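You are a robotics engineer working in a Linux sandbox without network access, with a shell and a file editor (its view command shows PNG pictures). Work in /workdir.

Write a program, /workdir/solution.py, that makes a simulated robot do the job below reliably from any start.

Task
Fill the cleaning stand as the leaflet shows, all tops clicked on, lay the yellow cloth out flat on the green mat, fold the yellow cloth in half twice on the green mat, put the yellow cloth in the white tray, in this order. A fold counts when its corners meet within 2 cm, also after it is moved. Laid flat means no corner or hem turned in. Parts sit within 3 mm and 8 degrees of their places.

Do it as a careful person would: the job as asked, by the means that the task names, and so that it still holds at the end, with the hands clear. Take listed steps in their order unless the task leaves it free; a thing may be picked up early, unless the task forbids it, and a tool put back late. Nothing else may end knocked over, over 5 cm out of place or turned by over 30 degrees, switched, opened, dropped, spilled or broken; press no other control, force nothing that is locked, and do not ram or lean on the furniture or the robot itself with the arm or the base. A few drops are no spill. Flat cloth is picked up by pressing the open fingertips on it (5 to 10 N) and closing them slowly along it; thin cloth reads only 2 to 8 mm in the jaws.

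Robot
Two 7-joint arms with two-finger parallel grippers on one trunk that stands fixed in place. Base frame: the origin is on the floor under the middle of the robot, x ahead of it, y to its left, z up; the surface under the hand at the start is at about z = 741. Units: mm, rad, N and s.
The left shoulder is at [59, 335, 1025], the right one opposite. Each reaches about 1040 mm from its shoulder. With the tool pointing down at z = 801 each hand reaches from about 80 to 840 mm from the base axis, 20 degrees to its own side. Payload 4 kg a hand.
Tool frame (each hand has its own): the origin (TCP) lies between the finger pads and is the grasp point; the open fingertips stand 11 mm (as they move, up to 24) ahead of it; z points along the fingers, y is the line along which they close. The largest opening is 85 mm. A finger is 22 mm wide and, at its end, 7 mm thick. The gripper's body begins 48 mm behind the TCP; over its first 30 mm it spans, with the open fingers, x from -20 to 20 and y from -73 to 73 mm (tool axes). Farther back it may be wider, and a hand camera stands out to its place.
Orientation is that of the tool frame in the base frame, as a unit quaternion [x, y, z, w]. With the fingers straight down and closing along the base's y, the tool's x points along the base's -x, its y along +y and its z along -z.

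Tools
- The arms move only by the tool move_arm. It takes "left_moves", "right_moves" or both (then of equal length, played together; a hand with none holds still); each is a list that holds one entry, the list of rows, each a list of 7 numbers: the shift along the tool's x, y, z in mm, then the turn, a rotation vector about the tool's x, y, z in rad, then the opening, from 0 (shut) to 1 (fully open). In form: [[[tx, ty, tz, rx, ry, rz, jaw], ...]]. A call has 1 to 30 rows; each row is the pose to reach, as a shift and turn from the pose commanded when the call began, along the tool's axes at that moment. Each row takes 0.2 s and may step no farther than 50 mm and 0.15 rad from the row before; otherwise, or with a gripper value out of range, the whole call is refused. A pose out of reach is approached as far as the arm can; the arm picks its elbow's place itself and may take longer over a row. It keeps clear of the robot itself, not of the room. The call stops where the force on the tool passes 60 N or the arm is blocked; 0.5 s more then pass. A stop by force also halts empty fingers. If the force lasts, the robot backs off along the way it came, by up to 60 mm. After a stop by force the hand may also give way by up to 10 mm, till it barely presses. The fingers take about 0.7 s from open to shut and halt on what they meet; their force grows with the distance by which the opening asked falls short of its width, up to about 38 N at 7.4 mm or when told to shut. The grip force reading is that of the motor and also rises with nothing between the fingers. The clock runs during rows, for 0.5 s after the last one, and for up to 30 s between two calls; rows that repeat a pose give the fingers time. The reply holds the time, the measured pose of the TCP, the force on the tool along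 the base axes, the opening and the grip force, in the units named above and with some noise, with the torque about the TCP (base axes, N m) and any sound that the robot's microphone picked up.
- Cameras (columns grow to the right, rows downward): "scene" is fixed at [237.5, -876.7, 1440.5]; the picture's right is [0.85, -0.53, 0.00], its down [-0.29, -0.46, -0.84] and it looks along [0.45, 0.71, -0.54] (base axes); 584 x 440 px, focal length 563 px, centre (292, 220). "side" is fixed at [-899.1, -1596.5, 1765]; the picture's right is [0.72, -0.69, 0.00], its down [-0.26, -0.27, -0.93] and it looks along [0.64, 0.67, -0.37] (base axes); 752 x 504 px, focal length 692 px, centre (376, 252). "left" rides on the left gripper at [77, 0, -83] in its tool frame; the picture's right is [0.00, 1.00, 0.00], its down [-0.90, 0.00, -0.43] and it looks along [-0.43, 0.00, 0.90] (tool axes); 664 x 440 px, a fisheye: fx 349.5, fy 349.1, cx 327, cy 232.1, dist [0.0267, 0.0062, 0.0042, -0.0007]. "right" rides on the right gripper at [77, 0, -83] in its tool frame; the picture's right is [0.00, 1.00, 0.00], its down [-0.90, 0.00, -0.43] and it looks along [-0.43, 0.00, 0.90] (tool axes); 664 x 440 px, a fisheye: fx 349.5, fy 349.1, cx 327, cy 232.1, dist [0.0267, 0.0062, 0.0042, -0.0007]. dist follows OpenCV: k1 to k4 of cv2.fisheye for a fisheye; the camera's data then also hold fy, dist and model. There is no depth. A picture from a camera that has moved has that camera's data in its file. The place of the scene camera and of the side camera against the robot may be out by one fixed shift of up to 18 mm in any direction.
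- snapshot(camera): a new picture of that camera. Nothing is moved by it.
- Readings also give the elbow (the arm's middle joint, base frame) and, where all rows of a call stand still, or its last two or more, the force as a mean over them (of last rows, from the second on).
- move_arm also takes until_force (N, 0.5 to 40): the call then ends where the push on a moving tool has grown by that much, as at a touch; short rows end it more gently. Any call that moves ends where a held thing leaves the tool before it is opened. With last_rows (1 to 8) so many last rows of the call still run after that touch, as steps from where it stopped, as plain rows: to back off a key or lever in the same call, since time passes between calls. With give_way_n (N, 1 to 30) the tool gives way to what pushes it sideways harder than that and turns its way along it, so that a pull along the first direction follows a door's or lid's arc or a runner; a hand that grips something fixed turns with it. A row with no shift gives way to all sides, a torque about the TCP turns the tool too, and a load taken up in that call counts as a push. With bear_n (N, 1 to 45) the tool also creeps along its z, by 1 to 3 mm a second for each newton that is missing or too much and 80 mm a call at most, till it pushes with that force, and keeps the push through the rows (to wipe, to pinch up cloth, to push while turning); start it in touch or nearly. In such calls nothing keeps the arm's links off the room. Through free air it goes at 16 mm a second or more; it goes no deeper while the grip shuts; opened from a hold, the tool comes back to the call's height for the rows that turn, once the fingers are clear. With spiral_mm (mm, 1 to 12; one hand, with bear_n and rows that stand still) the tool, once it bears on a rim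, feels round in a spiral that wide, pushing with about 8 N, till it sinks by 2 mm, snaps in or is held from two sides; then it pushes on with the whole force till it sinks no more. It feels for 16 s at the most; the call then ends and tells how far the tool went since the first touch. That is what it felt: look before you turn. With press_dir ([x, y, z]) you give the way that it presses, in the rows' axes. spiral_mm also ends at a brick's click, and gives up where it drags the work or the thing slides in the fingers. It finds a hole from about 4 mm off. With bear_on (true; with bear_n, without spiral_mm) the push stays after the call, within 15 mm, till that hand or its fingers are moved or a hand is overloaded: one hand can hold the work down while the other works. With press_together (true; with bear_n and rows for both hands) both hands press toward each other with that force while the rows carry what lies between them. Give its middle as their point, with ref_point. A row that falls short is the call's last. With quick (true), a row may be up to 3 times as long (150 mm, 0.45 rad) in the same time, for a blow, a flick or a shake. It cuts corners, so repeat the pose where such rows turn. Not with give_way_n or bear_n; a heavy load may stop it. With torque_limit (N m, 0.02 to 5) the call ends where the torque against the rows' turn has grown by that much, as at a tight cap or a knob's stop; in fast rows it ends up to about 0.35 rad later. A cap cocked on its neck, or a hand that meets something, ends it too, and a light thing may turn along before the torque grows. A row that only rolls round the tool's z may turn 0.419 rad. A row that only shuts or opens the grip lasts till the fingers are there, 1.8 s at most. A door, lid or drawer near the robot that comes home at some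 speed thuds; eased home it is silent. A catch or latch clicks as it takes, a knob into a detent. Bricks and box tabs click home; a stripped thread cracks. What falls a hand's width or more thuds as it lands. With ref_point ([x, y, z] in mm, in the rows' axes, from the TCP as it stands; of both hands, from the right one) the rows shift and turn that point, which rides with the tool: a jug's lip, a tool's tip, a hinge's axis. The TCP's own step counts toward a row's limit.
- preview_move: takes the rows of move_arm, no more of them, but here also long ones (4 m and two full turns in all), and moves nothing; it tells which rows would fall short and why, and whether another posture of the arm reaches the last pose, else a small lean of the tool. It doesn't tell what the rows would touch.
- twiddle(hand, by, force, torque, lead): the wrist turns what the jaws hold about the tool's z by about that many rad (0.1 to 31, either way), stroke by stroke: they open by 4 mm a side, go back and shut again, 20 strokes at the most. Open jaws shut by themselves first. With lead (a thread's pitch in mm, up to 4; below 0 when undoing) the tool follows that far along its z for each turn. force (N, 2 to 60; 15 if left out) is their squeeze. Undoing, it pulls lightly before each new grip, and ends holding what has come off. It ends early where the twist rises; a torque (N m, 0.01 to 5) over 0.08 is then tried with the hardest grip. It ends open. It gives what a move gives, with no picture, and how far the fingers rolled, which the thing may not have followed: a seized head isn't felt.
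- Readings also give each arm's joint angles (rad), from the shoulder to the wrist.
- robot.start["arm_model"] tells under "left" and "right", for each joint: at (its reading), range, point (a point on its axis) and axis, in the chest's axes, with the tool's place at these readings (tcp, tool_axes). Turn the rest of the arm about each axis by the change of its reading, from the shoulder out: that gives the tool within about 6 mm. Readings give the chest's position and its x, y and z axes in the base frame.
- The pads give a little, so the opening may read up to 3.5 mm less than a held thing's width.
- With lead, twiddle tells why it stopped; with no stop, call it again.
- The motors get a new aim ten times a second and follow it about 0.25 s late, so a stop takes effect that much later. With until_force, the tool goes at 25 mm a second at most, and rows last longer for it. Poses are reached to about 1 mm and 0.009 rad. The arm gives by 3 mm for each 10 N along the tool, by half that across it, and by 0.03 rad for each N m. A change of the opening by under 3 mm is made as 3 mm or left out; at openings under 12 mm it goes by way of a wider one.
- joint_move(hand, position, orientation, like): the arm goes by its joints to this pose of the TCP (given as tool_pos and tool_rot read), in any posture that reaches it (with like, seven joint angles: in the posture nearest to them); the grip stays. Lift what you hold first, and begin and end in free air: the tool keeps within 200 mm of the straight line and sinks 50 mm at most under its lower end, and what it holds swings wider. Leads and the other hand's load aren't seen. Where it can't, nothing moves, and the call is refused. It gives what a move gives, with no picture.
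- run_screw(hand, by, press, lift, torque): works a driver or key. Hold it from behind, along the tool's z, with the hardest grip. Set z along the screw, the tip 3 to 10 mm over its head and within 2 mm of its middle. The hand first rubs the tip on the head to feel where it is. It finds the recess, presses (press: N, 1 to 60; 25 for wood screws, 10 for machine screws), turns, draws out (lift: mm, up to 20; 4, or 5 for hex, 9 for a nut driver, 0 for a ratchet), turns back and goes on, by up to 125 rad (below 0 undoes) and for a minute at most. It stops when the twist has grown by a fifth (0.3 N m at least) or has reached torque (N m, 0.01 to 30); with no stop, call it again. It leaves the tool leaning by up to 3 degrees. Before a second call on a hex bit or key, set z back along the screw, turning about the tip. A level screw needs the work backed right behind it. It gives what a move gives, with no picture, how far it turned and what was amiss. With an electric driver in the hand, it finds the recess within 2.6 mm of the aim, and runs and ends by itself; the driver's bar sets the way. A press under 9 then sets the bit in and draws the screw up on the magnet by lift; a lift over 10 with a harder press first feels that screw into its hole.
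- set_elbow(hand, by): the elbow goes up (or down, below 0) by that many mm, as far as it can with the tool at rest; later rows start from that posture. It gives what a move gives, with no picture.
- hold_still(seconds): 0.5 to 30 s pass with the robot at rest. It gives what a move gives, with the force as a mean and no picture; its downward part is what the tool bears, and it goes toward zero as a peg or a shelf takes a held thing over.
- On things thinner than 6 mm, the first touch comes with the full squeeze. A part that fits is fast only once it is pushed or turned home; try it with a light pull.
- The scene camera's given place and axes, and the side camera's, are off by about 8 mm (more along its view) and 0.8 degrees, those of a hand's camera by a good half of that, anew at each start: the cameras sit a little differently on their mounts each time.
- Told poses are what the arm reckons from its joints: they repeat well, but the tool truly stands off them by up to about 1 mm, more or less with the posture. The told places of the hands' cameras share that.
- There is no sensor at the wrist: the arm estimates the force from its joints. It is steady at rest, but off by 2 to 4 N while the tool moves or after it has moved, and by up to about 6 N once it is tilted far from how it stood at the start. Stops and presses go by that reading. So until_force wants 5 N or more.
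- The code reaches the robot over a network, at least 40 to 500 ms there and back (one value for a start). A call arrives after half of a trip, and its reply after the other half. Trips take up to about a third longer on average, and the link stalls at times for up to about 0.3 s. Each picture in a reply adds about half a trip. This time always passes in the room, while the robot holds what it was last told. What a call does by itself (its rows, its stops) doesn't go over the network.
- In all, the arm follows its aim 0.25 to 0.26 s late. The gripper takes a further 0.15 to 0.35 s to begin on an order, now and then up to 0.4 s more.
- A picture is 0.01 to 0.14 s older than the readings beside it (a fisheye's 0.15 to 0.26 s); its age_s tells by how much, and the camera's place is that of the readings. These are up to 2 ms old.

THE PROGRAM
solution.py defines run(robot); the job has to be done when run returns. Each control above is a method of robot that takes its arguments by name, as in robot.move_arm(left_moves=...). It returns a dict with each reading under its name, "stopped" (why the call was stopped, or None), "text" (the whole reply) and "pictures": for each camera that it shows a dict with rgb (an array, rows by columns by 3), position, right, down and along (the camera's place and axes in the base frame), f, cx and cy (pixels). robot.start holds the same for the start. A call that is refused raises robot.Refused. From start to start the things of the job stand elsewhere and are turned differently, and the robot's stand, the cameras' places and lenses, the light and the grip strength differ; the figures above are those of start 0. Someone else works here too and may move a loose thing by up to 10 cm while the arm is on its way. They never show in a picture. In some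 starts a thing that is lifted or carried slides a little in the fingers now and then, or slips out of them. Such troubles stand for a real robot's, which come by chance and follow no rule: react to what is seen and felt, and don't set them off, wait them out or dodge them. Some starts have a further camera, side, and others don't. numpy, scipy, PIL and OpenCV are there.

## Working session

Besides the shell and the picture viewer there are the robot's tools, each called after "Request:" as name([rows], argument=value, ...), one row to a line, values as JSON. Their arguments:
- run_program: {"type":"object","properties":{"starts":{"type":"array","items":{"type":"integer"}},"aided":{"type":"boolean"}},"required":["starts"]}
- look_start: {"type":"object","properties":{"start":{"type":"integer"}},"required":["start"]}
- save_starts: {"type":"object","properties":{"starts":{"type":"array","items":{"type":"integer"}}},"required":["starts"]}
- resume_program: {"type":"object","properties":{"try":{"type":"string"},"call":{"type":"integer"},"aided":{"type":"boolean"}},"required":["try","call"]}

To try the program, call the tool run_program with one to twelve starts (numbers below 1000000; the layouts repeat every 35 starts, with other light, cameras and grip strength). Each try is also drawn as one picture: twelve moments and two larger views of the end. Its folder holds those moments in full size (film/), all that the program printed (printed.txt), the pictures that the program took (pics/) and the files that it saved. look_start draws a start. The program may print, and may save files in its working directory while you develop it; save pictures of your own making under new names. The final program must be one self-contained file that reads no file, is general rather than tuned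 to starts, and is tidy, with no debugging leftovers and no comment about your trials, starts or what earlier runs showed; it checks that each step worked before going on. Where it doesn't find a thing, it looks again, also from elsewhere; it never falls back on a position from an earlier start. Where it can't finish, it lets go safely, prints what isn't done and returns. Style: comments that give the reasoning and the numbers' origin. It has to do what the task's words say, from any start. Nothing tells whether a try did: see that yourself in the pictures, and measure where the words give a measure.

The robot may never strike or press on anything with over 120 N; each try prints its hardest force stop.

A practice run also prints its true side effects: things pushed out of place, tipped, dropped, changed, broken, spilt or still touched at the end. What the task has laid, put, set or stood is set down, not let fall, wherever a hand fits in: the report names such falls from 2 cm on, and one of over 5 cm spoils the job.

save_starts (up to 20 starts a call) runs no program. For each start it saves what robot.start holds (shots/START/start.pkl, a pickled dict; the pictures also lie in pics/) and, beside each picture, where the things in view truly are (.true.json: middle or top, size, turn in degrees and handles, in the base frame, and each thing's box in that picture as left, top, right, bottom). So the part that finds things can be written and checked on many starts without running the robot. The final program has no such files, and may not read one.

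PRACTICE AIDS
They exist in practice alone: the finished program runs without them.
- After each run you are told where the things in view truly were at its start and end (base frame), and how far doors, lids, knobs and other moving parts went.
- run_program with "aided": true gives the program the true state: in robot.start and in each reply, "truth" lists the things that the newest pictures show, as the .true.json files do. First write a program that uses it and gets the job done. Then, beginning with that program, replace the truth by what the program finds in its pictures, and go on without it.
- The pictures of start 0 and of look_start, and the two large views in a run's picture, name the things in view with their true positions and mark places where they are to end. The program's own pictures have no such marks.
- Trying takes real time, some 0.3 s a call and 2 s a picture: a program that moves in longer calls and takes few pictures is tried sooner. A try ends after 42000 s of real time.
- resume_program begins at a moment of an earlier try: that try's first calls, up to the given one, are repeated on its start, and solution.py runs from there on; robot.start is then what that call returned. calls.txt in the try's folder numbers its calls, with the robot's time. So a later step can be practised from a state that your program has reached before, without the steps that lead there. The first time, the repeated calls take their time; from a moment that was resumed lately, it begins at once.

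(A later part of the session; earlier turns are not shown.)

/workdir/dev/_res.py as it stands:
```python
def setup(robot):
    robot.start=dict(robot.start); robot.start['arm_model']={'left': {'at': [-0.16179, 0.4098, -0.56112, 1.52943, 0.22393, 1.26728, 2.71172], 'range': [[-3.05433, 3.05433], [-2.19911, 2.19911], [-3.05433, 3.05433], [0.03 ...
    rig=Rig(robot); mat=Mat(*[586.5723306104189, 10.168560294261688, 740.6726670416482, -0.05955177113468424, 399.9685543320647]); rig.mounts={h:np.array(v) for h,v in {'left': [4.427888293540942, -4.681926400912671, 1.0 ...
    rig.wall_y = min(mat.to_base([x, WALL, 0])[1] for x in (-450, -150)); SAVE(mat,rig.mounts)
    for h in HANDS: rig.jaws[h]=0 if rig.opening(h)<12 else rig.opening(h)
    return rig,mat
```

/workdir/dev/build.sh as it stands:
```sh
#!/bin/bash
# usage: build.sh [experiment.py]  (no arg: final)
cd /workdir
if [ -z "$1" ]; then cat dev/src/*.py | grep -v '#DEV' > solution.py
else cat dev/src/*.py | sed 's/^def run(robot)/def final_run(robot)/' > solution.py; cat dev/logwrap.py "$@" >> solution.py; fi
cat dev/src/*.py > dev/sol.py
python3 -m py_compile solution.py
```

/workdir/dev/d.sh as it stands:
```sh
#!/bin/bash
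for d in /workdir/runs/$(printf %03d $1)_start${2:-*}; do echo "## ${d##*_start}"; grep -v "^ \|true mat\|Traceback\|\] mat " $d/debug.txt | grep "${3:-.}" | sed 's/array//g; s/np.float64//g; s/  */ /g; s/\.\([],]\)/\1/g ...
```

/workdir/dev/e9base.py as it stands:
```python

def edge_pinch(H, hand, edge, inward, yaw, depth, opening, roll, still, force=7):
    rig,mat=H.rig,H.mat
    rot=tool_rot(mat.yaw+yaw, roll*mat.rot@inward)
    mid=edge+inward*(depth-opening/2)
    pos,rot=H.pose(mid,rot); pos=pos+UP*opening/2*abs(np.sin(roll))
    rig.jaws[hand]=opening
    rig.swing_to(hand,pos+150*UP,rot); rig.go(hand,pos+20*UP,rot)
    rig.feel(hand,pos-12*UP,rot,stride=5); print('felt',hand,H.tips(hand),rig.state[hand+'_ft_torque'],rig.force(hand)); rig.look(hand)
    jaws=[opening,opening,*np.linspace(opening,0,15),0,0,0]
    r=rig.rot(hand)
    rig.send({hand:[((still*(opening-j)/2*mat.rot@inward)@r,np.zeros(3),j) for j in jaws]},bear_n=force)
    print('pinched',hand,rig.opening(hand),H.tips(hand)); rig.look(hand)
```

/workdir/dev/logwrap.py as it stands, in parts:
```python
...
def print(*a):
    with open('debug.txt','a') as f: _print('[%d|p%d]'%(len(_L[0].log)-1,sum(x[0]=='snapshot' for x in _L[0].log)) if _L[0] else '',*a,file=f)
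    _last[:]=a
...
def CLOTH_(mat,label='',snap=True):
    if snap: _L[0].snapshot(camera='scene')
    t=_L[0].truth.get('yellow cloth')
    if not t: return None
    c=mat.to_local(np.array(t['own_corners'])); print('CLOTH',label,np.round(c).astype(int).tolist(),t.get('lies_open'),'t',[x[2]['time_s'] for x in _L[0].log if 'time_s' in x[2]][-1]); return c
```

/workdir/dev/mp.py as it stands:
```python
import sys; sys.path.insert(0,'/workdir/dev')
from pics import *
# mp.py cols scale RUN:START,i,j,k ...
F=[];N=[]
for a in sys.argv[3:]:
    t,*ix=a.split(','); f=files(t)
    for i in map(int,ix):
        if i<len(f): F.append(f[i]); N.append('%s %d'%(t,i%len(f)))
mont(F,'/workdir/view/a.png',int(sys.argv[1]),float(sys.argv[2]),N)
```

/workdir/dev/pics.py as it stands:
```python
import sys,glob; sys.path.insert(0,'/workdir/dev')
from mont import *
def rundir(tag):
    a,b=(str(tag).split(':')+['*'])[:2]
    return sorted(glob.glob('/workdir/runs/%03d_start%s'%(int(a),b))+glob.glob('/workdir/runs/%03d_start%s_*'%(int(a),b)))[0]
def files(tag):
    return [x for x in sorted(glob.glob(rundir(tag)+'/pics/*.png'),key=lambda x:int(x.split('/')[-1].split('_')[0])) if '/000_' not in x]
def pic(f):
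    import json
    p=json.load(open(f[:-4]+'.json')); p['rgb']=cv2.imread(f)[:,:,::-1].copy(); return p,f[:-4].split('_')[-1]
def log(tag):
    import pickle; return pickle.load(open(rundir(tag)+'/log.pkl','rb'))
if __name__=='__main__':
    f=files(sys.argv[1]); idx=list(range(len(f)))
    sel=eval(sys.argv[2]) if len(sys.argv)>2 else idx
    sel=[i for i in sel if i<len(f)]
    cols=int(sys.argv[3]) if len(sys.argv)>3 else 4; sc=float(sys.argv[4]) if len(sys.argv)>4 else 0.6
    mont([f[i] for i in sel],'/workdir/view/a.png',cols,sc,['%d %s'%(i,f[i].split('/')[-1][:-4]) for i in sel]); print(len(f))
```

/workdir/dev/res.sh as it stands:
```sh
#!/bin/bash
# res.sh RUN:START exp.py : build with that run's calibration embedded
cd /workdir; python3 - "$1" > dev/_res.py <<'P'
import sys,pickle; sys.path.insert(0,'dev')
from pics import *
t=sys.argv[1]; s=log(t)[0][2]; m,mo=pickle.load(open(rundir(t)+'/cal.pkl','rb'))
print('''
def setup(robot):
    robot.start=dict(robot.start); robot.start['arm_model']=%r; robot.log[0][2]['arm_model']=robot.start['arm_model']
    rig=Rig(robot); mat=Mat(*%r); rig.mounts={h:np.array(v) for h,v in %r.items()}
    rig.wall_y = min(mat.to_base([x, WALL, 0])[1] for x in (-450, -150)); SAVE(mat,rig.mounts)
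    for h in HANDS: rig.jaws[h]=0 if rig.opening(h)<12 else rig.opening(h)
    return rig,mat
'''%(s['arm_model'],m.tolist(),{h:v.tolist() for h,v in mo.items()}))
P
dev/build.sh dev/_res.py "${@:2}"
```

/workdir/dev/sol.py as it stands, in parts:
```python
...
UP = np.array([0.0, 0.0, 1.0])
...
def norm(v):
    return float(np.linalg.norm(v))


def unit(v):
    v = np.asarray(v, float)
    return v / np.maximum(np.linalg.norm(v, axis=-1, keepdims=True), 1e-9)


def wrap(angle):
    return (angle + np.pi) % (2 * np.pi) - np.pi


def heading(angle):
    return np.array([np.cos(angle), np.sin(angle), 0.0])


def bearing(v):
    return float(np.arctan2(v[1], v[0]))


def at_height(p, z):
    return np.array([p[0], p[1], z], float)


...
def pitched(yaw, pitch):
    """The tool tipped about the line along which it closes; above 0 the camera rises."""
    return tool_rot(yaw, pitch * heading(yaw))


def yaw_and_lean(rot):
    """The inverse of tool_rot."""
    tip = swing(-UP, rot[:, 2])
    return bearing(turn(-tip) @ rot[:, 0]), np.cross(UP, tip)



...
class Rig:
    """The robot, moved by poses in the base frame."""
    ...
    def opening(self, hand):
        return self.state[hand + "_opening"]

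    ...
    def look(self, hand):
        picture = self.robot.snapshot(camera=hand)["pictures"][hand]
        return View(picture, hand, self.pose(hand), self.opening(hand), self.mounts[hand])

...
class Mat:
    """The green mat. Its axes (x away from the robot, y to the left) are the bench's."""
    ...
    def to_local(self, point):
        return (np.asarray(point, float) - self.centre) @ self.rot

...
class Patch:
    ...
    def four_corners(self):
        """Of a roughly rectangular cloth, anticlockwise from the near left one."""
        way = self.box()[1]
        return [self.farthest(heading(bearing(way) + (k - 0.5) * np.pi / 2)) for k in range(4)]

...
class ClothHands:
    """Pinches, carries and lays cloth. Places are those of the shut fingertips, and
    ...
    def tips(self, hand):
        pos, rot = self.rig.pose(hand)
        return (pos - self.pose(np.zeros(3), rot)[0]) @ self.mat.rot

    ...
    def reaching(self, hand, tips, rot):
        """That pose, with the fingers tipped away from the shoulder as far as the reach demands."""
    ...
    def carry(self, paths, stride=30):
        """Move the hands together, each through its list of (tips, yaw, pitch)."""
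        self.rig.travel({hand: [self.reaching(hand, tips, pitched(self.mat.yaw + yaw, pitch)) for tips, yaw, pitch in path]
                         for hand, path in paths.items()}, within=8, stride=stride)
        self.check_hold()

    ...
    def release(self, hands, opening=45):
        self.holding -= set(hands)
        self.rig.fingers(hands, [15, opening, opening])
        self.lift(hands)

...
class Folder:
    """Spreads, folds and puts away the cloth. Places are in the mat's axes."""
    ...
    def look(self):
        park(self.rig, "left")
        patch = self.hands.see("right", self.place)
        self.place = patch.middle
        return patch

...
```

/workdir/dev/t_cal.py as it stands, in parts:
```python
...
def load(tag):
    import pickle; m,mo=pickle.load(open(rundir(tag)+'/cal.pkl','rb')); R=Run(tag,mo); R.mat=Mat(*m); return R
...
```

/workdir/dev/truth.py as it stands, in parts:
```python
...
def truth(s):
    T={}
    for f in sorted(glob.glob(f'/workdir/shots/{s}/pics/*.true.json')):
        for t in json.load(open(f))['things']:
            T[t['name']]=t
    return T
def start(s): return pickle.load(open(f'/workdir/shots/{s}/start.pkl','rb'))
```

View /workdir/view/a.png

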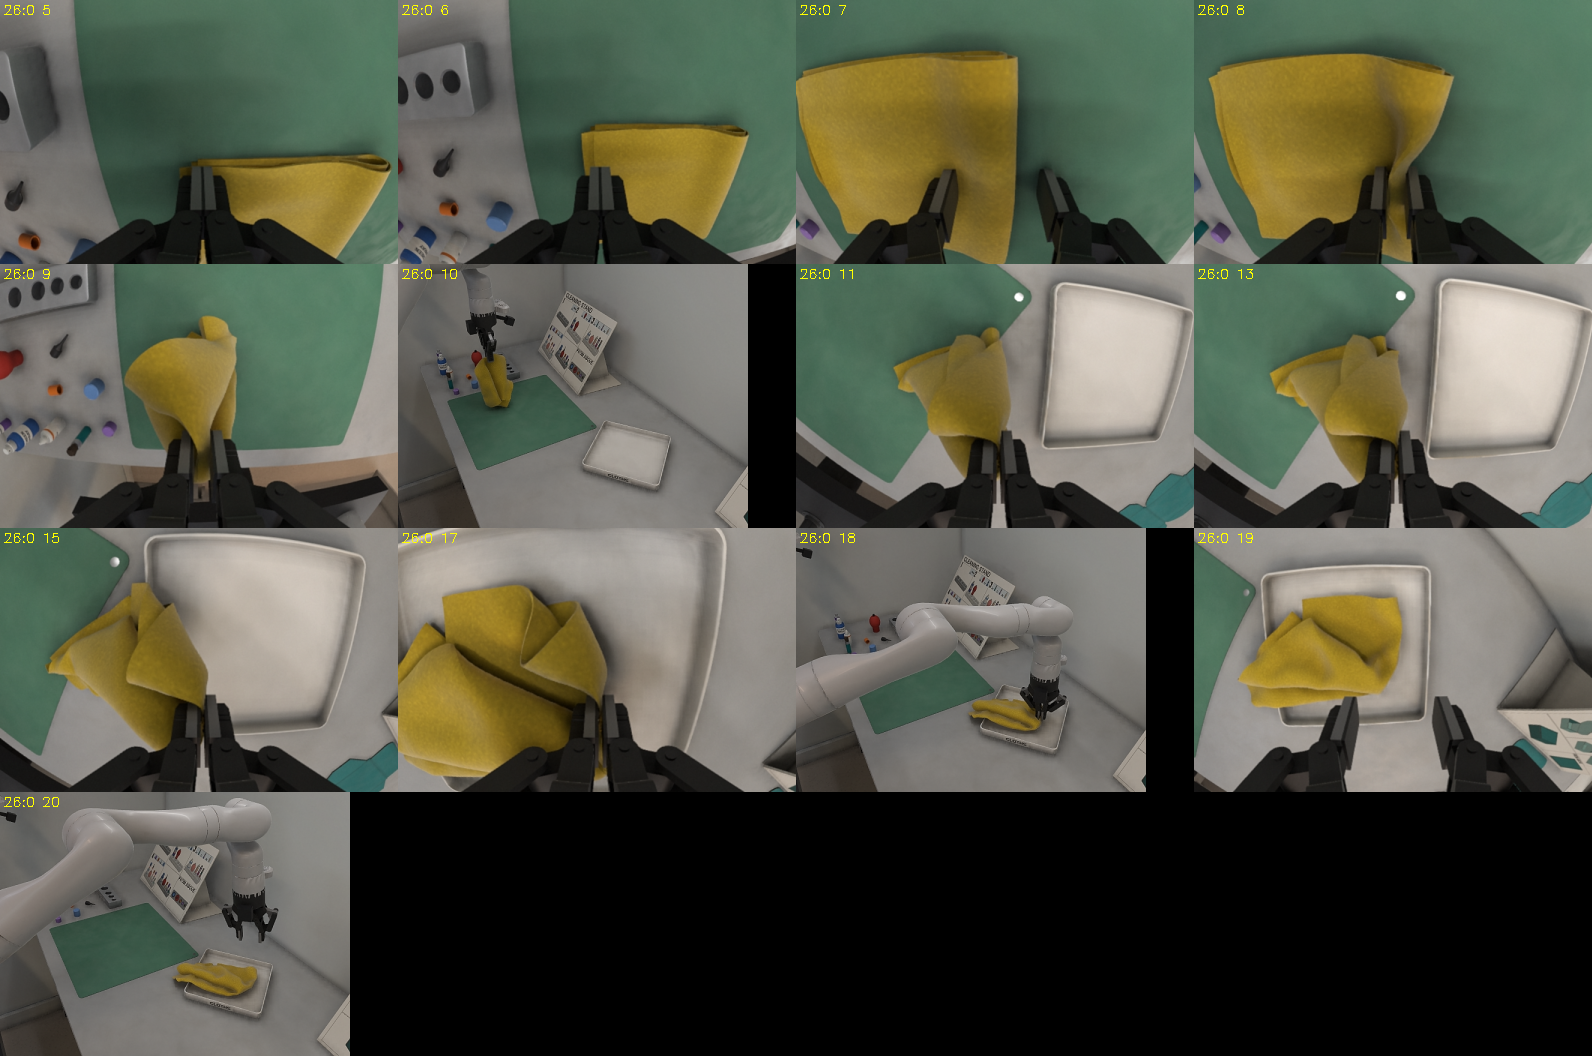

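```bash
cd /workdir; cat dev/crop.py | head -12; python3 - <<'E'
import pickle
L=pickle.load(open('runs/026_start0/log.pkl','rb'))
for i,(n,k,r) in enumerate(L):
    if n=='move_arm' and i>21: print(i,r['time_s'],r['right_opening'],r['right_gripper_force'],r['right_tool_pos'],r['stopped'])
L=pickle.load(open('runs/025_start0/log.pkl','rb'))
for i,(n,k,r) in enumerate(L):
    if n=='move_arm' and 10<i<26: print(i,r['time_s'],r['left_opening'],r['left_gripper_force'],r['left_tool_pos'],r['stopped'])
E
python3 dev/crop.py 500 26:0,8,0,60,560,440 26:0,9,150,60,500,440; tail -32 runs/026_start0/calls.txt | head -14
```

```text
import sys; sys.path.insert(0,'/workdir/dev')
from pics import *
# crop.py H RUN:START,i,x0,y0,x1,y1 ...
H=int(sys.argv[1]); T=[]
for a in sys.argv[2:]:
    t,i,*b=a.split(','); x0,y0,x1,y1=map(int,b); im=cv2.imread(files(t)[int(i)])[y0:y1,x0:x1]
    T.append(cv2.resize(im,(int(H*im.shape[1]/im.shape[0]),H),interpolation=cv2.INTER_CUBIC))
cv2.imwrite('/workdir/view/a.png',np.hstack(T))
22 813.3 48.4 0.0 [537.3, 13.0, 786.3] None
23 815.4 48.4 0.8 [538.0, 13.4, 764.5] stopped in row 7 (right hand): the force on the tool changed by as much as was asked; the commanded pose now lies on the row's line, as far along as the tool got
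25 820.3 10.0 30.4 [540.0, 35.8, 767.3] None
27 824.4 9.2 27.0 [543.1, 99.9, 941.3] None
30 829.6 2.0 38.0 [672.5, -216.5, 912.7] None
33 831.6 2.0 37.8 [683.2, -232.5, 892.2] None
36 834.3 2.0 38.1 [734.0, -306.8, 867.9] None
39 837.2 2.4 38.2 [793.5, -389.4, 781.8] None
42 840.5 45.2 0.0 [793.5, -389.7, 782.6] None
43 843.0 45.2 0.2 [789.4, -388.8, 932.4] None
11 723.8 52.0 0.1 [525.8, -134.7, 762.7] stopped in row 7 (left hand): the force on the tool changed by as much as was asked; the commanded pose now lies on the row's line, as far along as the tool got
13 728.8 4.0 38.0 [528.1, -111.7, 767.0] None
15 732.9 4.0 37.4 [533.4, 8.9, 860.5] None
16 734.2 4.0 38.0 [534.9, 6.7, 864.8] None
19 737.4 4.0 37.9 [539.7, 101.1, 827.2] None
22 740.1 4.0 37.7 [541.7, 125.6, 779.1] None
25 743.3 40.4 0.1 [541.8, 125.5, 779.4] None
313 801.9 s move_arm
314 802.1 s snapshot
315 804.7 s move_arm
316 804.9 s snapshot
317 806.4 s move_arm
318 806.6 s snapshot
319 810.0 s joint_move
320 811.6 s move_arm
321 813.3 s move_arm
322 815.4 s move_arm
323 815.6 s snapshot
324 820.3 s move_arm
325 820.5 s snapshot
326 824.4 s move_arm
```

View /workdir/view/a.png

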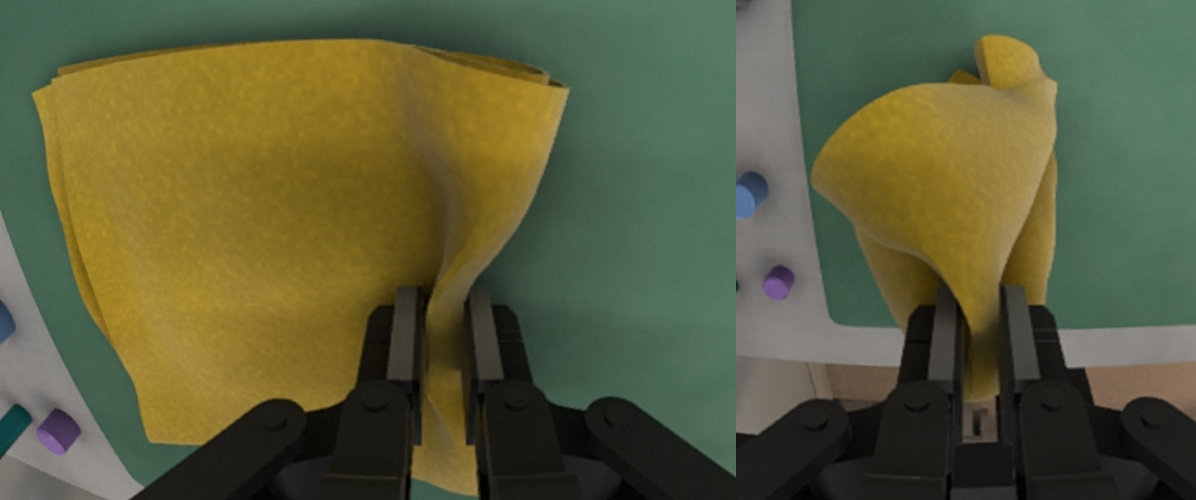

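```bash
cd /workdir
cat dev/truth.py; cat > dev/t_tray.py <<'E'
from truth import *
from sol import *
class R: pass
for s in range(35):
    T=truth(s); r=R(); r.start=start(s); rig=Rig(r)
    m,t=T['green mat'],T['white tray'] if 'white tray' in T else T['tray']
    mc=np.array(m.get('top') or m.get('centre')); myaw=wrap(4*np.radians(m['yaw']))/4
    mat=Mat(*mc,myaw,400); H=ClothHands(rig,mat)
    c=at_height(mat.to_local(np.array(t.get('centre') or t.get('top'))),0); ty=np.radians(t['yaw'])-myaw
    out=[]
    for k in range(4):
        b=wrap(ty+k*np.pi/2)
        if not -2.4<b<0.3: continue
        ls=[]
        for run,z in ((-125,48),(50,14)):
            pos,rot=H.reaching('right',c+run*heading(b)+z*UP,pitched(myaw+b+np.pi/2,0))
            l=yaw_and_lean(rot)[1]@mat.rot
            ls.append('roll %5.2f pitch %5.2f'%(l@heading(b),l@heading(b+np.pi/2)))
        out.append('%4.0f: %s'%(np.degrees(b),', '.join(ls)))
    print('%2d'%s,c[:2].round(),' | '.join(sorted(out,key=lambda x:float(x[:4]))))
E
cd dev; python3 t_tray.py
```

```text
import json,glob,pickle
def truth(s):
    T={}
    for f in sorted(glob.glob(f'/workdir/shots/{s}/pics/*.true.json')):
        for t in json.load(open(f))['things']:
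            T[t['name']]=t
    return T
def start(s): return pickle.load(open(f'/workdir/shots/{s}/start.pkl','rb'))
 0 [ 204. -355.]  -52: roll  0.00 pitch  0.00, roll  0.04 pitch  0.05
 1 [ 273. -318.]  -65: roll  0.12 pitch  0.38, roll  0.29 pitch  0.55
 2 [ 223. -330.]  -60: roll  0.09 pitch  0.22, roll  0.24 pitch  0.39
 3 [ 174. -377.] -101: roll -0.12 pitch  0.38, roll -0.02 pitch  0.28 |  -11: roll  0.00 pitch  0.00, roll  0.44 pitch  0.06
 4 [ 241. -320.]  -70: roll  0.00 pitch  0.00, roll  0.05 pitch  0.11
 5 [ 166. -352.]  -73: roll  0.01 pitch  0.04, roll  0.07 pitch  0.16 |   17: roll  0.00 pitch  0.00, roll  0.24 pitch -0.09
 6 [ 123. -381.]  -92: roll  0.00 pitch  0.00, roll  0.00 pitch  0.00 |   -2: roll  0.00 pitch  0.00, roll  0.04 pitch -0.00
 7 [ 167. -364.] -101: roll -0.01 pitch  0.02, roll  0.00 pitch  0.00 |  -11: roll  0.00 pitch  0.00, roll  0.04 pitch  0.01
 8 [ 295. -306.]  -78: roll -0.05 pitch  0.26, roll  0.01 pitch  0.22 |   12: roll  0.00 pitch  0.00, roll  0.36 pitch  0.01
 9 [ 234. -328.]  -86: roll -0.03 pitch  0.28, roll  0.03 pitch  0.26 |    4: roll  0.00 pitch  0.00, roll  0.40 pitch -0.02
10 [ 245. -328.]  -80: roll  0.00 pitch  0.18, roll  0.05 pitch  0.21 |   10: roll  0.00 pitch  0.00, roll  0.34 pitch -0.06
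11 [ 235. -333.]  -57: roll  0.04 pitch  0.11, roll  0.16 pitch  0.28
12 [ 206. -328.]  -58: roll  0.01 pitch  0.04, roll  0.14 pitch  0.22
13 [ 263. -306.]  -56: roll  0.04 pitch  0.07, roll  0.21 pitch  0.27
14 [ 159. -348.]  -67: roll  0.00 pitch  0.00, roll  0.00 pitch  0.00
15 [ 168. -336.]  -84: roll  0.00 pitch  0.00, roll  0.00 pitch  0.00 |    6: roll  0.00 pitch  0.00, roll  0.10 pitch -0.01
16 [ 134. -379.]  -81: roll  0.00 pitch  0.00, roll  0.00 pitch  0.00 |    9: roll  0.00 pitch  0.00, roll  0.00 pitch  0.00
17 [ 286. -275.] -123: roll -0.59 pitch  0.60, roll -0.25 pitch  0.34 |  -33: roll  0.17 pitch  0.17, roll  0.53 pitch  0.40
18 [ 289. -316.]  -73: roll  0.05 pitch  0.30, roll  0.15 pitch  0.39 |   17: roll  0.04 pitch -0.01, roll  0.50 pitch -0.15
19 [ 255. -332.]  -57: roll  0.00 pitch  0.00, roll  0.13 pitch  0.20
20 [ 241. -325.]  -83: roll -0.03 pitch  0.18, roll  0.01 pitch  0.12 |    7: roll  0.00 pitch  0.00, roll  0.28 pitch  0.00
21 [ 185. -358.] -104: roll -0.15 pitch  0.46, roll -0.04 pitch  0.34 |  -14: roll  0.02 pitch  0.00, roll  0.51 pitch  0.09
22 [ 268. -333.] -115: roll -0.28 pitch  0.46, roll -0.10 pitch  0.26 |  -25: roll  0.02 pitch  0.01, roll  0.44 pitch  0.19
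23 [ 125. -382.]  -76: roll  0.00 pitch  0.00, roll  0.00 pitch  0.00 |   14: roll  0.00 pitch  0.00, roll  0.00 pitch  0.00
24 [ 161. -369.]  -84: roll  0.00 pitch  0.00, roll  0.01 pitch  0.02 |    6: roll  0.00 pitch  0.00, roll  0.12 pitch -0.02
25 [ 305. -277.] -114: roll -0.66 pitch  0.98, roll -0.31 pitch  0.67 |  -24: roll  0.39 pitch  0.24, roll  0.99 pitch  0.49
26 [ 225. -345.]  -53: roll  0.00 pitch  0.00, roll  0.13 pitch  0.16
27 [ 124. -364.] -102: roll -0.03 pitch  0.09, roll  0.00 pitch  0.00 |  -12: roll  0.00 pitch  0.00, roll  0.14 pitch  0.02
28 [ 210. -357.]  -73: roll  0.00 pitch  0.16, roll  0.05 pitch  0.19 |   17: roll  0.00 pitch  0.00, roll  0.32 pitch -0.05
29 [ 224. -356.] -101: roll -0.03 pitch  0.08, roll  0.00 pitch  0.00 |  -11: roll  0.00 pitch  0.00, roll  0.10 pitch  0.02
30 [ 286. -305.]  -67: roll  0.04 pitch  0.18, roll  0.13 pitch  0.29
31 [ 170. -344.]  -90: roll  0.00 pitch  0.00, roll  0.00 pitch  0.00 |    0: roll  0.00 pitch  0.00, roll  0.08 pitch -0.00
32 [ 171. -366.]  -99: roll -0.09 pitch  0.35, roll -0.01 pitch  0.26 |   -9: roll  0.00 pitch  0.00, roll  0.44 pitch  0.04
33 [ 235. -338.]  -95: roll -0.06 pitch  0.27, roll  0.00 pitch  0.20 |   -5: roll  0.00 pitch  0.00, roll  0.34 pitch  0.02
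34 [ 196. -354.]  -73: roll  0.00 pitch  0.04, roll  0.04 pitch  0.13 |   17: roll  0.00 pitch  0.00, roll  0.23 pitch -0.06
```

```bash
cd /workdir; cat > dev/e10.py <<'E'
def tow_path(grip, way, centre, out, depth):
    L=85; a=at_height(grip,0)-L*way; b=centre-(106+L-20)*out; d=norm(b-a)*0.4
    t=np.linspace(0,1,13)[1:,None]; P=[a,a+d*way,b-d*out,b]
    pts=(1-t)**3*P[0]+3*t*(1-t)**2*P[1]+3*t*t*(1-t)*P[2]+t**3*P[3]
    tan=unit((1-t)**2*(P[1]-P[0])+2*t*(1-t)*(P[2]-P[1])+t*t*(P[3]-P[2]))
    hand=list(pts+L*tan)+[centre+r*out for r in (-50,-10,25,76-depth)]; tan=list(tan)+[out]*4
    left=np.r_[np.cumsum(np.linalg.norm(np.diff(hand[::-1],axis=0),axis=1))[::-1],0]
    z=np.interp(76-depth-left,[-260,-170,-70,20,76-depth],[ZLOW,ZHI,ZHI,26,14])
    return [(at_height(p,h),bearing(w)+np.pi/2,0) for p,h,w in zip(hand,z,tan)]
ZLOW,ZHI=18,45
def main(robot):
    rig,mat=setup(robot); F=Folder(rig,mat); H=F.hands; F.place=np.array([-70,60,0.])
    centre,tyaw=np.array([204.5,-354,0]),0.6746
    P=F.look(); nl,nr,fr,fl=(c.point for c in P.four_corners())
    a,b=(nr+fr)/2,(nl+fl)/2; way=unit(b-a); D=23
    edge_pinch(H,'right',a,way,bearing(way)-np.pi/2,D,D+12,0.10,1.0); CLOTH_(mat,'pinched',False)
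    path=tow_path(H.tips('right'),-way,centre,heading(tyaw-np.pi/2),D)
    for part in (path[:4],path[4:9],path[9:12],path[12:14],path[14:]):
        H.carry({'right':part},stride=15); rig.look('right'); print(rig.opening('right')); CLOTH_(mat,'lay',False)
    H.release(['right']); rig.look('right'); CLOTH_(mat,'end')
E
dev/res.sh 22:0 dev/e9base.py dev/e10.py
```

```text
(no output)
```

Request:
resume_program(try="026_start0", call=318, aided=true)

```text
start 0: the program ran to its end; ended at 848 s after 26 calls; force stops 0; side effects: none; picture: runs/027_start0/film.png
truly, at the start (base frame, mm): screen spray bottle middle [447.0, 433.0, 783.0], turned -11.0 degrees; dust blower bulb middle [584.0, 410.0, 780.0], turned -148.0 degrees; glue remover bottle middle [454.0, 357.0, 773.0], turned -65.0 degrees; swab tube middle [455.0, 510.0, 776.0], turned -33.0 degrees; lens brush middle [438.0, 301.0, 774.0], turned -79.0 degrees; spray cap middle [518.0, 258.0, 752.0], turned 13.0 degrees; blower nozzle middle [590.0, 303.0, 747.0], turned -52.0 degrees; dropper cap middle [519.0, 337.0, 748.0], turned -89.0 degrees; swab cap middle [444.0, 252.0, 748.0], turned 75.0 degrees; yellow cloth middle [495.0, -374.0, 758.0], its own corners [[580.0, -338.0, 740.0], [553.0, -418.0, 740.0], [424.0, -395.0, 740.0], [416.0, -272.0, 740.0]], 29% lying open; green mat top [586.0, 11.0, 741.0], turned -93.0 degrees; tray top [771.0, -354.0, 743.0], turned -55.0 degrees; cleaning stand middle [675.0, 336.0, 754.0], turned -93.0 degrees
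truly, at the end (base frame, mm): screen spray bottle middle [447.0, 433.0, 783.0], turned -11.0 degrees; dust blower bulb middle [584.0, 410.0, 780.0], turned -148.0 degrees; glue remover bottle middle [454.0, 357.0, 773.0], turned -65.0 degrees; swab tube middle [455.0, 510.0, 776.0], turned -33.0 degrees; lens brush middle [438.0, 301.0, 774.0], turned -79.0 degrees; spray cap middle [518.0, 258.0, 752.0], turned 13.0 degrees; blower nozzle middle [590.0, 303.0, 747.0], turned -52.0 degrees; dropper cap middle [519.0, 337.0, 748.0], turned -89.0 degrees; swab cap middle [444.0, 252.0, 748.0], turned 75.0 degrees; yellow cloth middle [767.0, -353.0, 747.0], its own corners [[777.0, -255.0, 745.0], [771.0, -252.0, 750.0], [800.0, -262.0, 747.0], [774.0, -255.0, 744.0]], 28% lying open; green mat top [586.0, 11.0, 741.0], turned -93.0 degrees; tray top [771.0, -354.0, 743.0], turned -55.0 degrees; white tray middle [771.0, -354.0, 752.0], turned -55.0 degrees; teal mailer left lid wing middle [682.0, -703.0, 741.0], turned to 0.0 degrees (shut 90.0, open 0.0); teal mailer left back ear middle [581.0, -685.0, 741.0], turned to 0.0 degrees (shut 90.0, open 0.0); teal mailer left inner wall middle [487.0, -597.0, 741.0], turned to 0.0 degrees (shut 90.0, open 0.0)
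truly, parts that move: teal mailer left inner wall turns from 90 (shut) to 0 (open) degrees: 0 at the start, 0 to 0 on the way, 0 at the end; teal mailer left wall top turns from 90 (shut) to 0 (open) degrees: 0 at the start, 0 to 0 on the way, 0 at the end; teal mailer left back ear turns from 90 (shut) to 0 (open) degrees: 0 at the start, 0 to 0 on the way, 0 at the end; teal mailer left lid wing turns from 90 (shut) to 0 (open) degrees: 0 at the start, 0 to 0 on the way, 0 at the end
real 136 s; CLOTH end [[206, -253, 4], [200, -251, 9], [229, -259, 6], [203, -254, 3]] 0.28 t 847.0
```

```bash
cd /workdir; dev/d.sh 27 0 . 200;  python3 dev/mp.py 4 0.6 27:0,-9,-8,-7,-6,-5,-4,-3,-2
```

```text
## 0
[5|p1] patch True 0.26 box [154. 156] [153. 155. 155. 149] [0.8 0.4 0.5 0.8]
[5|p1] CLOTH [[23, 135, 2], [17, 146, 6], [19, 137, 7], [21, 139, 1]] 0.27 t 814.2
[9|p1] felt right [-48.52 -2.5 1.04] [0.2, 0.21, -0.07] [ 0.4 -0.5 2.8]
[11|p2] pinched right 4.4 [-47.85 14.07 2.51]
[12|p3] CLOTH pinched [[23, 136, 2], [20, 144, 7], [30, 127, 6], [21, 139, 1]] 0.24 t 827.2
[14|p4] 3.6
[14|p4] CLOTH lay [[15, 42, 2], [9, 47, 8], [30, 31, 5], [11, 44, 1]] 0.25 t 830.8
[16|p5] 3.6
[16|p5] CLOTH lay [[72, -81, 2], [65, -76, 8], [90, -87, 5], [68, -80, 1]] 0.23 t 834.5
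[18|p6] 3.6
[18|p6] CLOTH lay [[126, -155, 2], [118, -151, 7], [144, -160, 5], [122, -154, 1]] 0.23 t 837.6
[20|p7] 3.6
[20|p7] CLOTH lay [[183, -224, 38], [179, -224, 46], [201, -225, 29], [180, -224, 37]] 0.21 t 840.2
[22|p8] 3.6
[22|p8] CLOTH lay [[206, -253, 4], [200, -251, 9], [229, -259, 6], [203, -255, 3]] 0.25 t 842.5
[26|p10] CLOTH end [[206, -253, 4], [200, -251, 9], [229, -259, 6], [203, -254, 3]] 0.28 t 847.0
```

View /workdir/view/a.png

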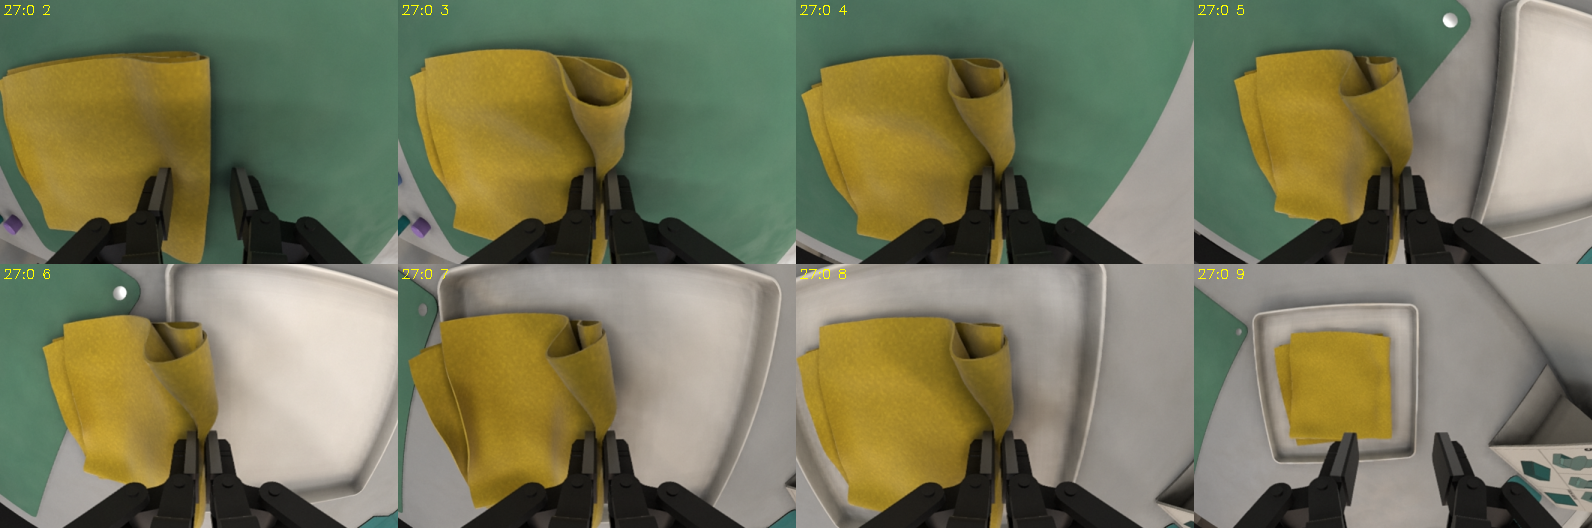

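```bash
cd /workdir
cat > dev/e10.py <<'E'
def tow_path(grip, way, centre, out, depth):
    L=100; a=at_height(grip,0)-L*way; b=centre-(150+L-20)*out; d=norm(b-a)*0.45
    t=np.linspace(0,1,13)[1:,None]; P=[a,a+d*way,b-d*out,b]
    pts=(1-t)**3*P[0]+3*t*(1-t)**2*P[1]+3*t*t*(1-t)*P[2]+t**3*P[3]
    tan=unit((1-t)**2*(P[1]-P[0])+2*t*(1-t)*(P[2]-P[1])+t*t*(P[3]-P[2]))
    end=105-depth
    hand=list(pts+L*tan)+[centre+r*out for r in (-80,-30,20,end)]; tan=list(tan)+[out]*4
    left=np.r_[np.cumsum(np.linalg.norm(np.diff(hand[::-1],axis=0),axis=1))[::-1],0]
    z=np.interp(end-left,[-290,-200,-70,30,end],[ZLOW,ZHI,ZHI,26,14])
    return [(at_height(p,h),bearing(w)+np.pi/2,0) for p,h,w in zip(hand,z,tan)]
ZLOW,ZHI=18,45
def main(robot):
    rig,mat=setup(robot); F=Folder(rig,mat); H=F.hands; F.place=np.array([-70,60,0.])
    centre,tyaw=np.array([204.5,-354,0]),0.6746
    P=F.look(); nl,nr,fr,fl=(c.point for c in P.four_corners())
    a,b=nr,fl; way=unit(b-a); D=32
    edge_pinch(H,'right',a,way,bearing(way)-np.pi/2,D,D+10,0.10,1.0); CLOTH_(mat,'pinched',False)
    path=tow_path(H.tips('right'),-way,centre,heading(tyaw-np.pi/4),D)
    for part in (path[:4],path[4:9],path[9:12],path[12:14],path[14:]):
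        H.carry({'right':part},stride=15); rig.look('right'); print(rig.opening('right')); CLOTH_(mat,'lay',False)
    H.release(['right']); rig.look('right'); CLOTH_(mat,'end')
E
dev/res.sh 22:0 dev/e9base.py dev/e10.py
```

```text
(no output)
```

Request:
resume_program(try="026_start0", call=318, aided=true)

```text
start 0: the program ran to its end; ended at 851 s after 26 calls; force stops 0; side effects: none; picture: runs/028_start0/film.png
truly, at the start (base frame, mm): screen spray bottle middle [447.0, 433.0, 783.0], turned -11.0 degrees; dust blower bulb middle [584.0, 410.0, 780.0], turned -148.0 degrees; glue remover bottle middle [454.0, 357.0, 773.0], turned -65.0 degrees; swab tube middle [455.0, 510.0, 776.0], turned -33.0 degrees; lens brush middle [438.0, 301.0, 774.0], turned -79.0 degrees; spray cap middle [518.0, 258.0, 752.0], turned 13.0 degrees; blower nozzle middle [590.0, 303.0, 747.0], turned -52.0 degrees; dropper cap middle [519.0, 337.0, 748.0], turned -89.0 degrees; swab cap middle [444.0, 252.0, 748.0], turned 75.0 degrees; yellow cloth middle [495.0, -374.0, 758.0], its own corners [[580.0, -338.0, 740.0], [553.0, -418.0, 740.0], [424.0, -395.0, 740.0], [416.0, -272.0, 740.0]], 29% lying open; green mat top [586.0, 11.0, 741.0], turned -93.0 degrees; tray top [771.0, -354.0, 743.0], turned -55.0 degrees; cleaning stand middle [675.0, 336.0, 754.0], turned -93.0 degrees
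truly, at the end (base frame, mm): screen spray bottle middle [447.0, 433.0, 783.0], turned -11.0 degrees; dust blower bulb middle [584.0, 410.0, 780.0], turned -148.0 degrees; glue remover bottle middle [454.0, 357.0, 773.0], turned -65.0 degrees; swab tube middle [455.0, 510.0, 776.0], turned -33.0 degrees; lens brush middle [438.0, 301.0, 774.0], turned -79.0 degrees; spray cap middle [518.0, 258.0, 752.0], turned 13.0 degrees; blower nozzle middle [590.0, 303.0, 747.0], turned -52.0 degrees; dropper cap middle [519.0, 337.0, 748.0], turned -89.0 degrees; swab cap middle [444.0, 252.0, 748.0], turned 75.0 degrees; yellow cloth middle [773.0, -335.0, 747.0], its own corners [[684.0, -297.0, 746.0], [676.0, -305.0, 749.0], [682.0, -301.0, 751.0], [682.0, -298.0, 744.0]], 26% lying open; green mat top [586.0, 11.0, 741.0], turned -93.0 degrees; tray top [771.0, -354.0, 743.0], turned -55.0 degrees; white tray middle [771.0, -354.0, 752.0], turned -55.0 degrees; teal mailer left lid wing middle [682.0, -703.0, 741.0], turned to 0.0 degrees (shut 90.0, open 0.0)
truly, parts that move: teal mailer left inner wall turns from 90 (shut) to 0 (open) degrees: 0 at the start, 0 to 0 on the way, 0 at the end; teal mailer left wall top turns from 90 (shut) to 0 (open) degrees: 0 at the start, 0 to 0 on the way, 0 at the end; teal mailer left outer wall turns from 90 (shut) to 0 (open) degrees: 0 at the start, 0 to 0 on the way, 0 at the end; teal mailer left back ear turns from 90 (shut) to 0 (open) degrees: 0 at the start, 0 to 0 on the way, 0 at the end; teal mailer left lid wing turns from 90 (shut) to 0 (open) degrees: 0 at the start, 0 to 0 on the way, 0 at the end
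real 156 s; CLOTH end [[116, -301, 5], [108, -309, 8], [114, -305, 10], [114, -302, 3]] 0.26 t 850.9
```

```bash
cd /workdir; dev/d.sh 28 0 . 200;  python3 dev/mp.py 4 0.6 28:0,-9,-8,-7,-6,-5,-4,-3,-2
```

```text
## 0
[5|p1] patch True 0.26 box [154. 156] [153. 155. 156. 148] [0.8 0.3 0.5 0.9]
[5|p1] CLOTH [[23, 135, 2], [17, 146, 6], [19, 137, 7], [21, 139, 1]] 0.27 t 814.2
[9|p1] felt right [-118.85 -0.94 0.72] [0.29, 0.19, -0.1] [ 1.4 -0.7 1.9]
[11|p2] pinched right 3.6 [-104.2 15.13 2.59]
[12|p3] CLOTH pinched [[23, 132, 2], [16, 143, 7], [18, 134, 6], [20, 136, 1]] 0.25 t 827.3
[14|p4] 3.6
[14|p4] CLOTH lay [[-70, -26, 2], [-79, -18, 7], [-74, -26, 7], [-73, -23, 1]] 0.25 t 831.9
[16|p5] 3.6
[16|p5] CLOTH lay [[-110, -193, 4], [-123, -194, 7], [-114, -195, 7], [-114, -193, 1]] 0.24 t 836.7
[18|p6] 3.6
[18|p6] CLOTH lay [[-69, -260, 0], [-78, -270, 4], [-71, -265, 4], [-72, -263, -1]] 0.23 t 840.4
[20|p7] 3.6
[20|p7] CLOTH lay [[23, -286, 0], [14, -297, 2], [19, -291, 3], [20, -291, -1]] 0.24 t 843.3
[22|p8] 3.6
[22|p8] CLOTH lay [[116, -301, 5], [108, -309, 9], [114, -305, 10], [114, -302, 3]] 0.25 t 846.2
[26|p10] CLOTH end [[116, -301, 5], [108, -309, 8], [114, -305, 10], [114, -302, 3]] 0.26 t 850.9
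```

View /workdir/view/a.png

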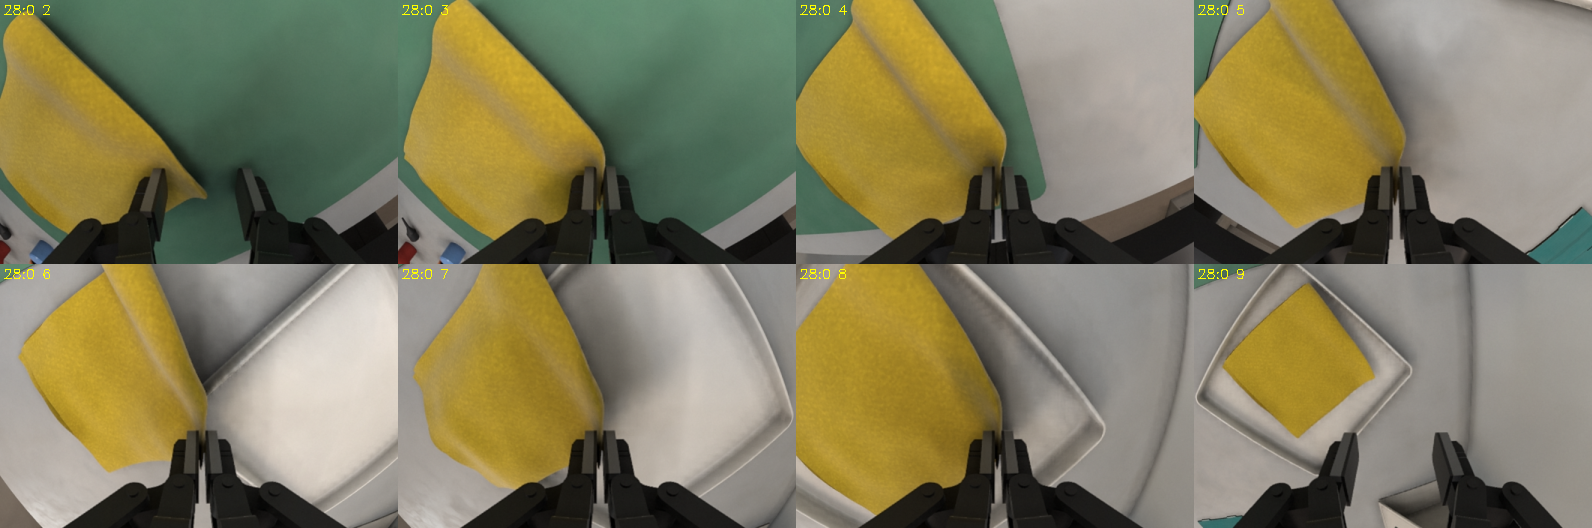

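```bash
cd /workdir
cat > dev/t_tow.py <<'E'
from truth import *
from sol import *
def old_path(grip, way, centre, out, depth):
    L=100; a=at_height(grip,0)-L*way; b=centre-(150+L-20)*out; d=norm(b-a)*0.45
    t=np.linspace(0,1,13)[1:,None]; P=[a,a+d*way,b-d*out,b]
    pts=(1-t)**3*P[0]+3*t*(1-t)**2*P[1]+3*t*t*(1-t)*P[2]+t**3*P[3]
    tan=unit((1-t)**2*(P[1]-P[0])+2*t*(1-t)*(P[2]-P[1])+t*t*(P[3]-P[2]))
    return list(pts+L*tan)+[centre+r*out for r in (-80,-30,20,105-depth)]
g=np.array([-104.2,15.1,0]); w=unit(g-[20,136,0]); p=old_path(g,w,np.array([204.5,-354,0]),heading(.6746-np.pi/4),32)
obs={3:(-73,-23),8:(-114,-193),11:(-72,-263),13:(20,-291),15:(114,-302)}
print('obs',[round(np.degrees(bearing(p[k][:2]-v)),1) for k,v in obs.items()],[round(norm(p[k][:2]-v)) for k,v in obs.items()])
for L in (100,120,140,160,180):
    ax=g-L*w; q=g; o=[]
    for k,n in enumerate(p):
        for h in np.linspace(q,n,20): ax=h-L*unit(h-ax)
        q=n
        if k in obs: o.append(round(np.degrees(bearing(q-ax)),1))
    print(L,o)
E
cd dev; python3 t_tow.py | sed 's/np.float64//g'
```

```text
obs [(-121.1), (-73.8), (-27.5), (-21.1), (-20.2)] [172, 170, 166, 166, 174]
100 [(-108.5), (-57.1), (-7.3), (-6.7), (-6.5)]
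120 [(-110.7), (-62.3), (-14.6), (-10.0), (-7.9)]
140 [(-112.6), (-67.0), (-21.6), (-13.9), (-10.0)]
160 [(-114.3), (-71.2), (-28.4), (-18.3), (-12.7)]
180 [(-115.8), (-75.1), (-34.7), (-22.9), (-15.8)]
```

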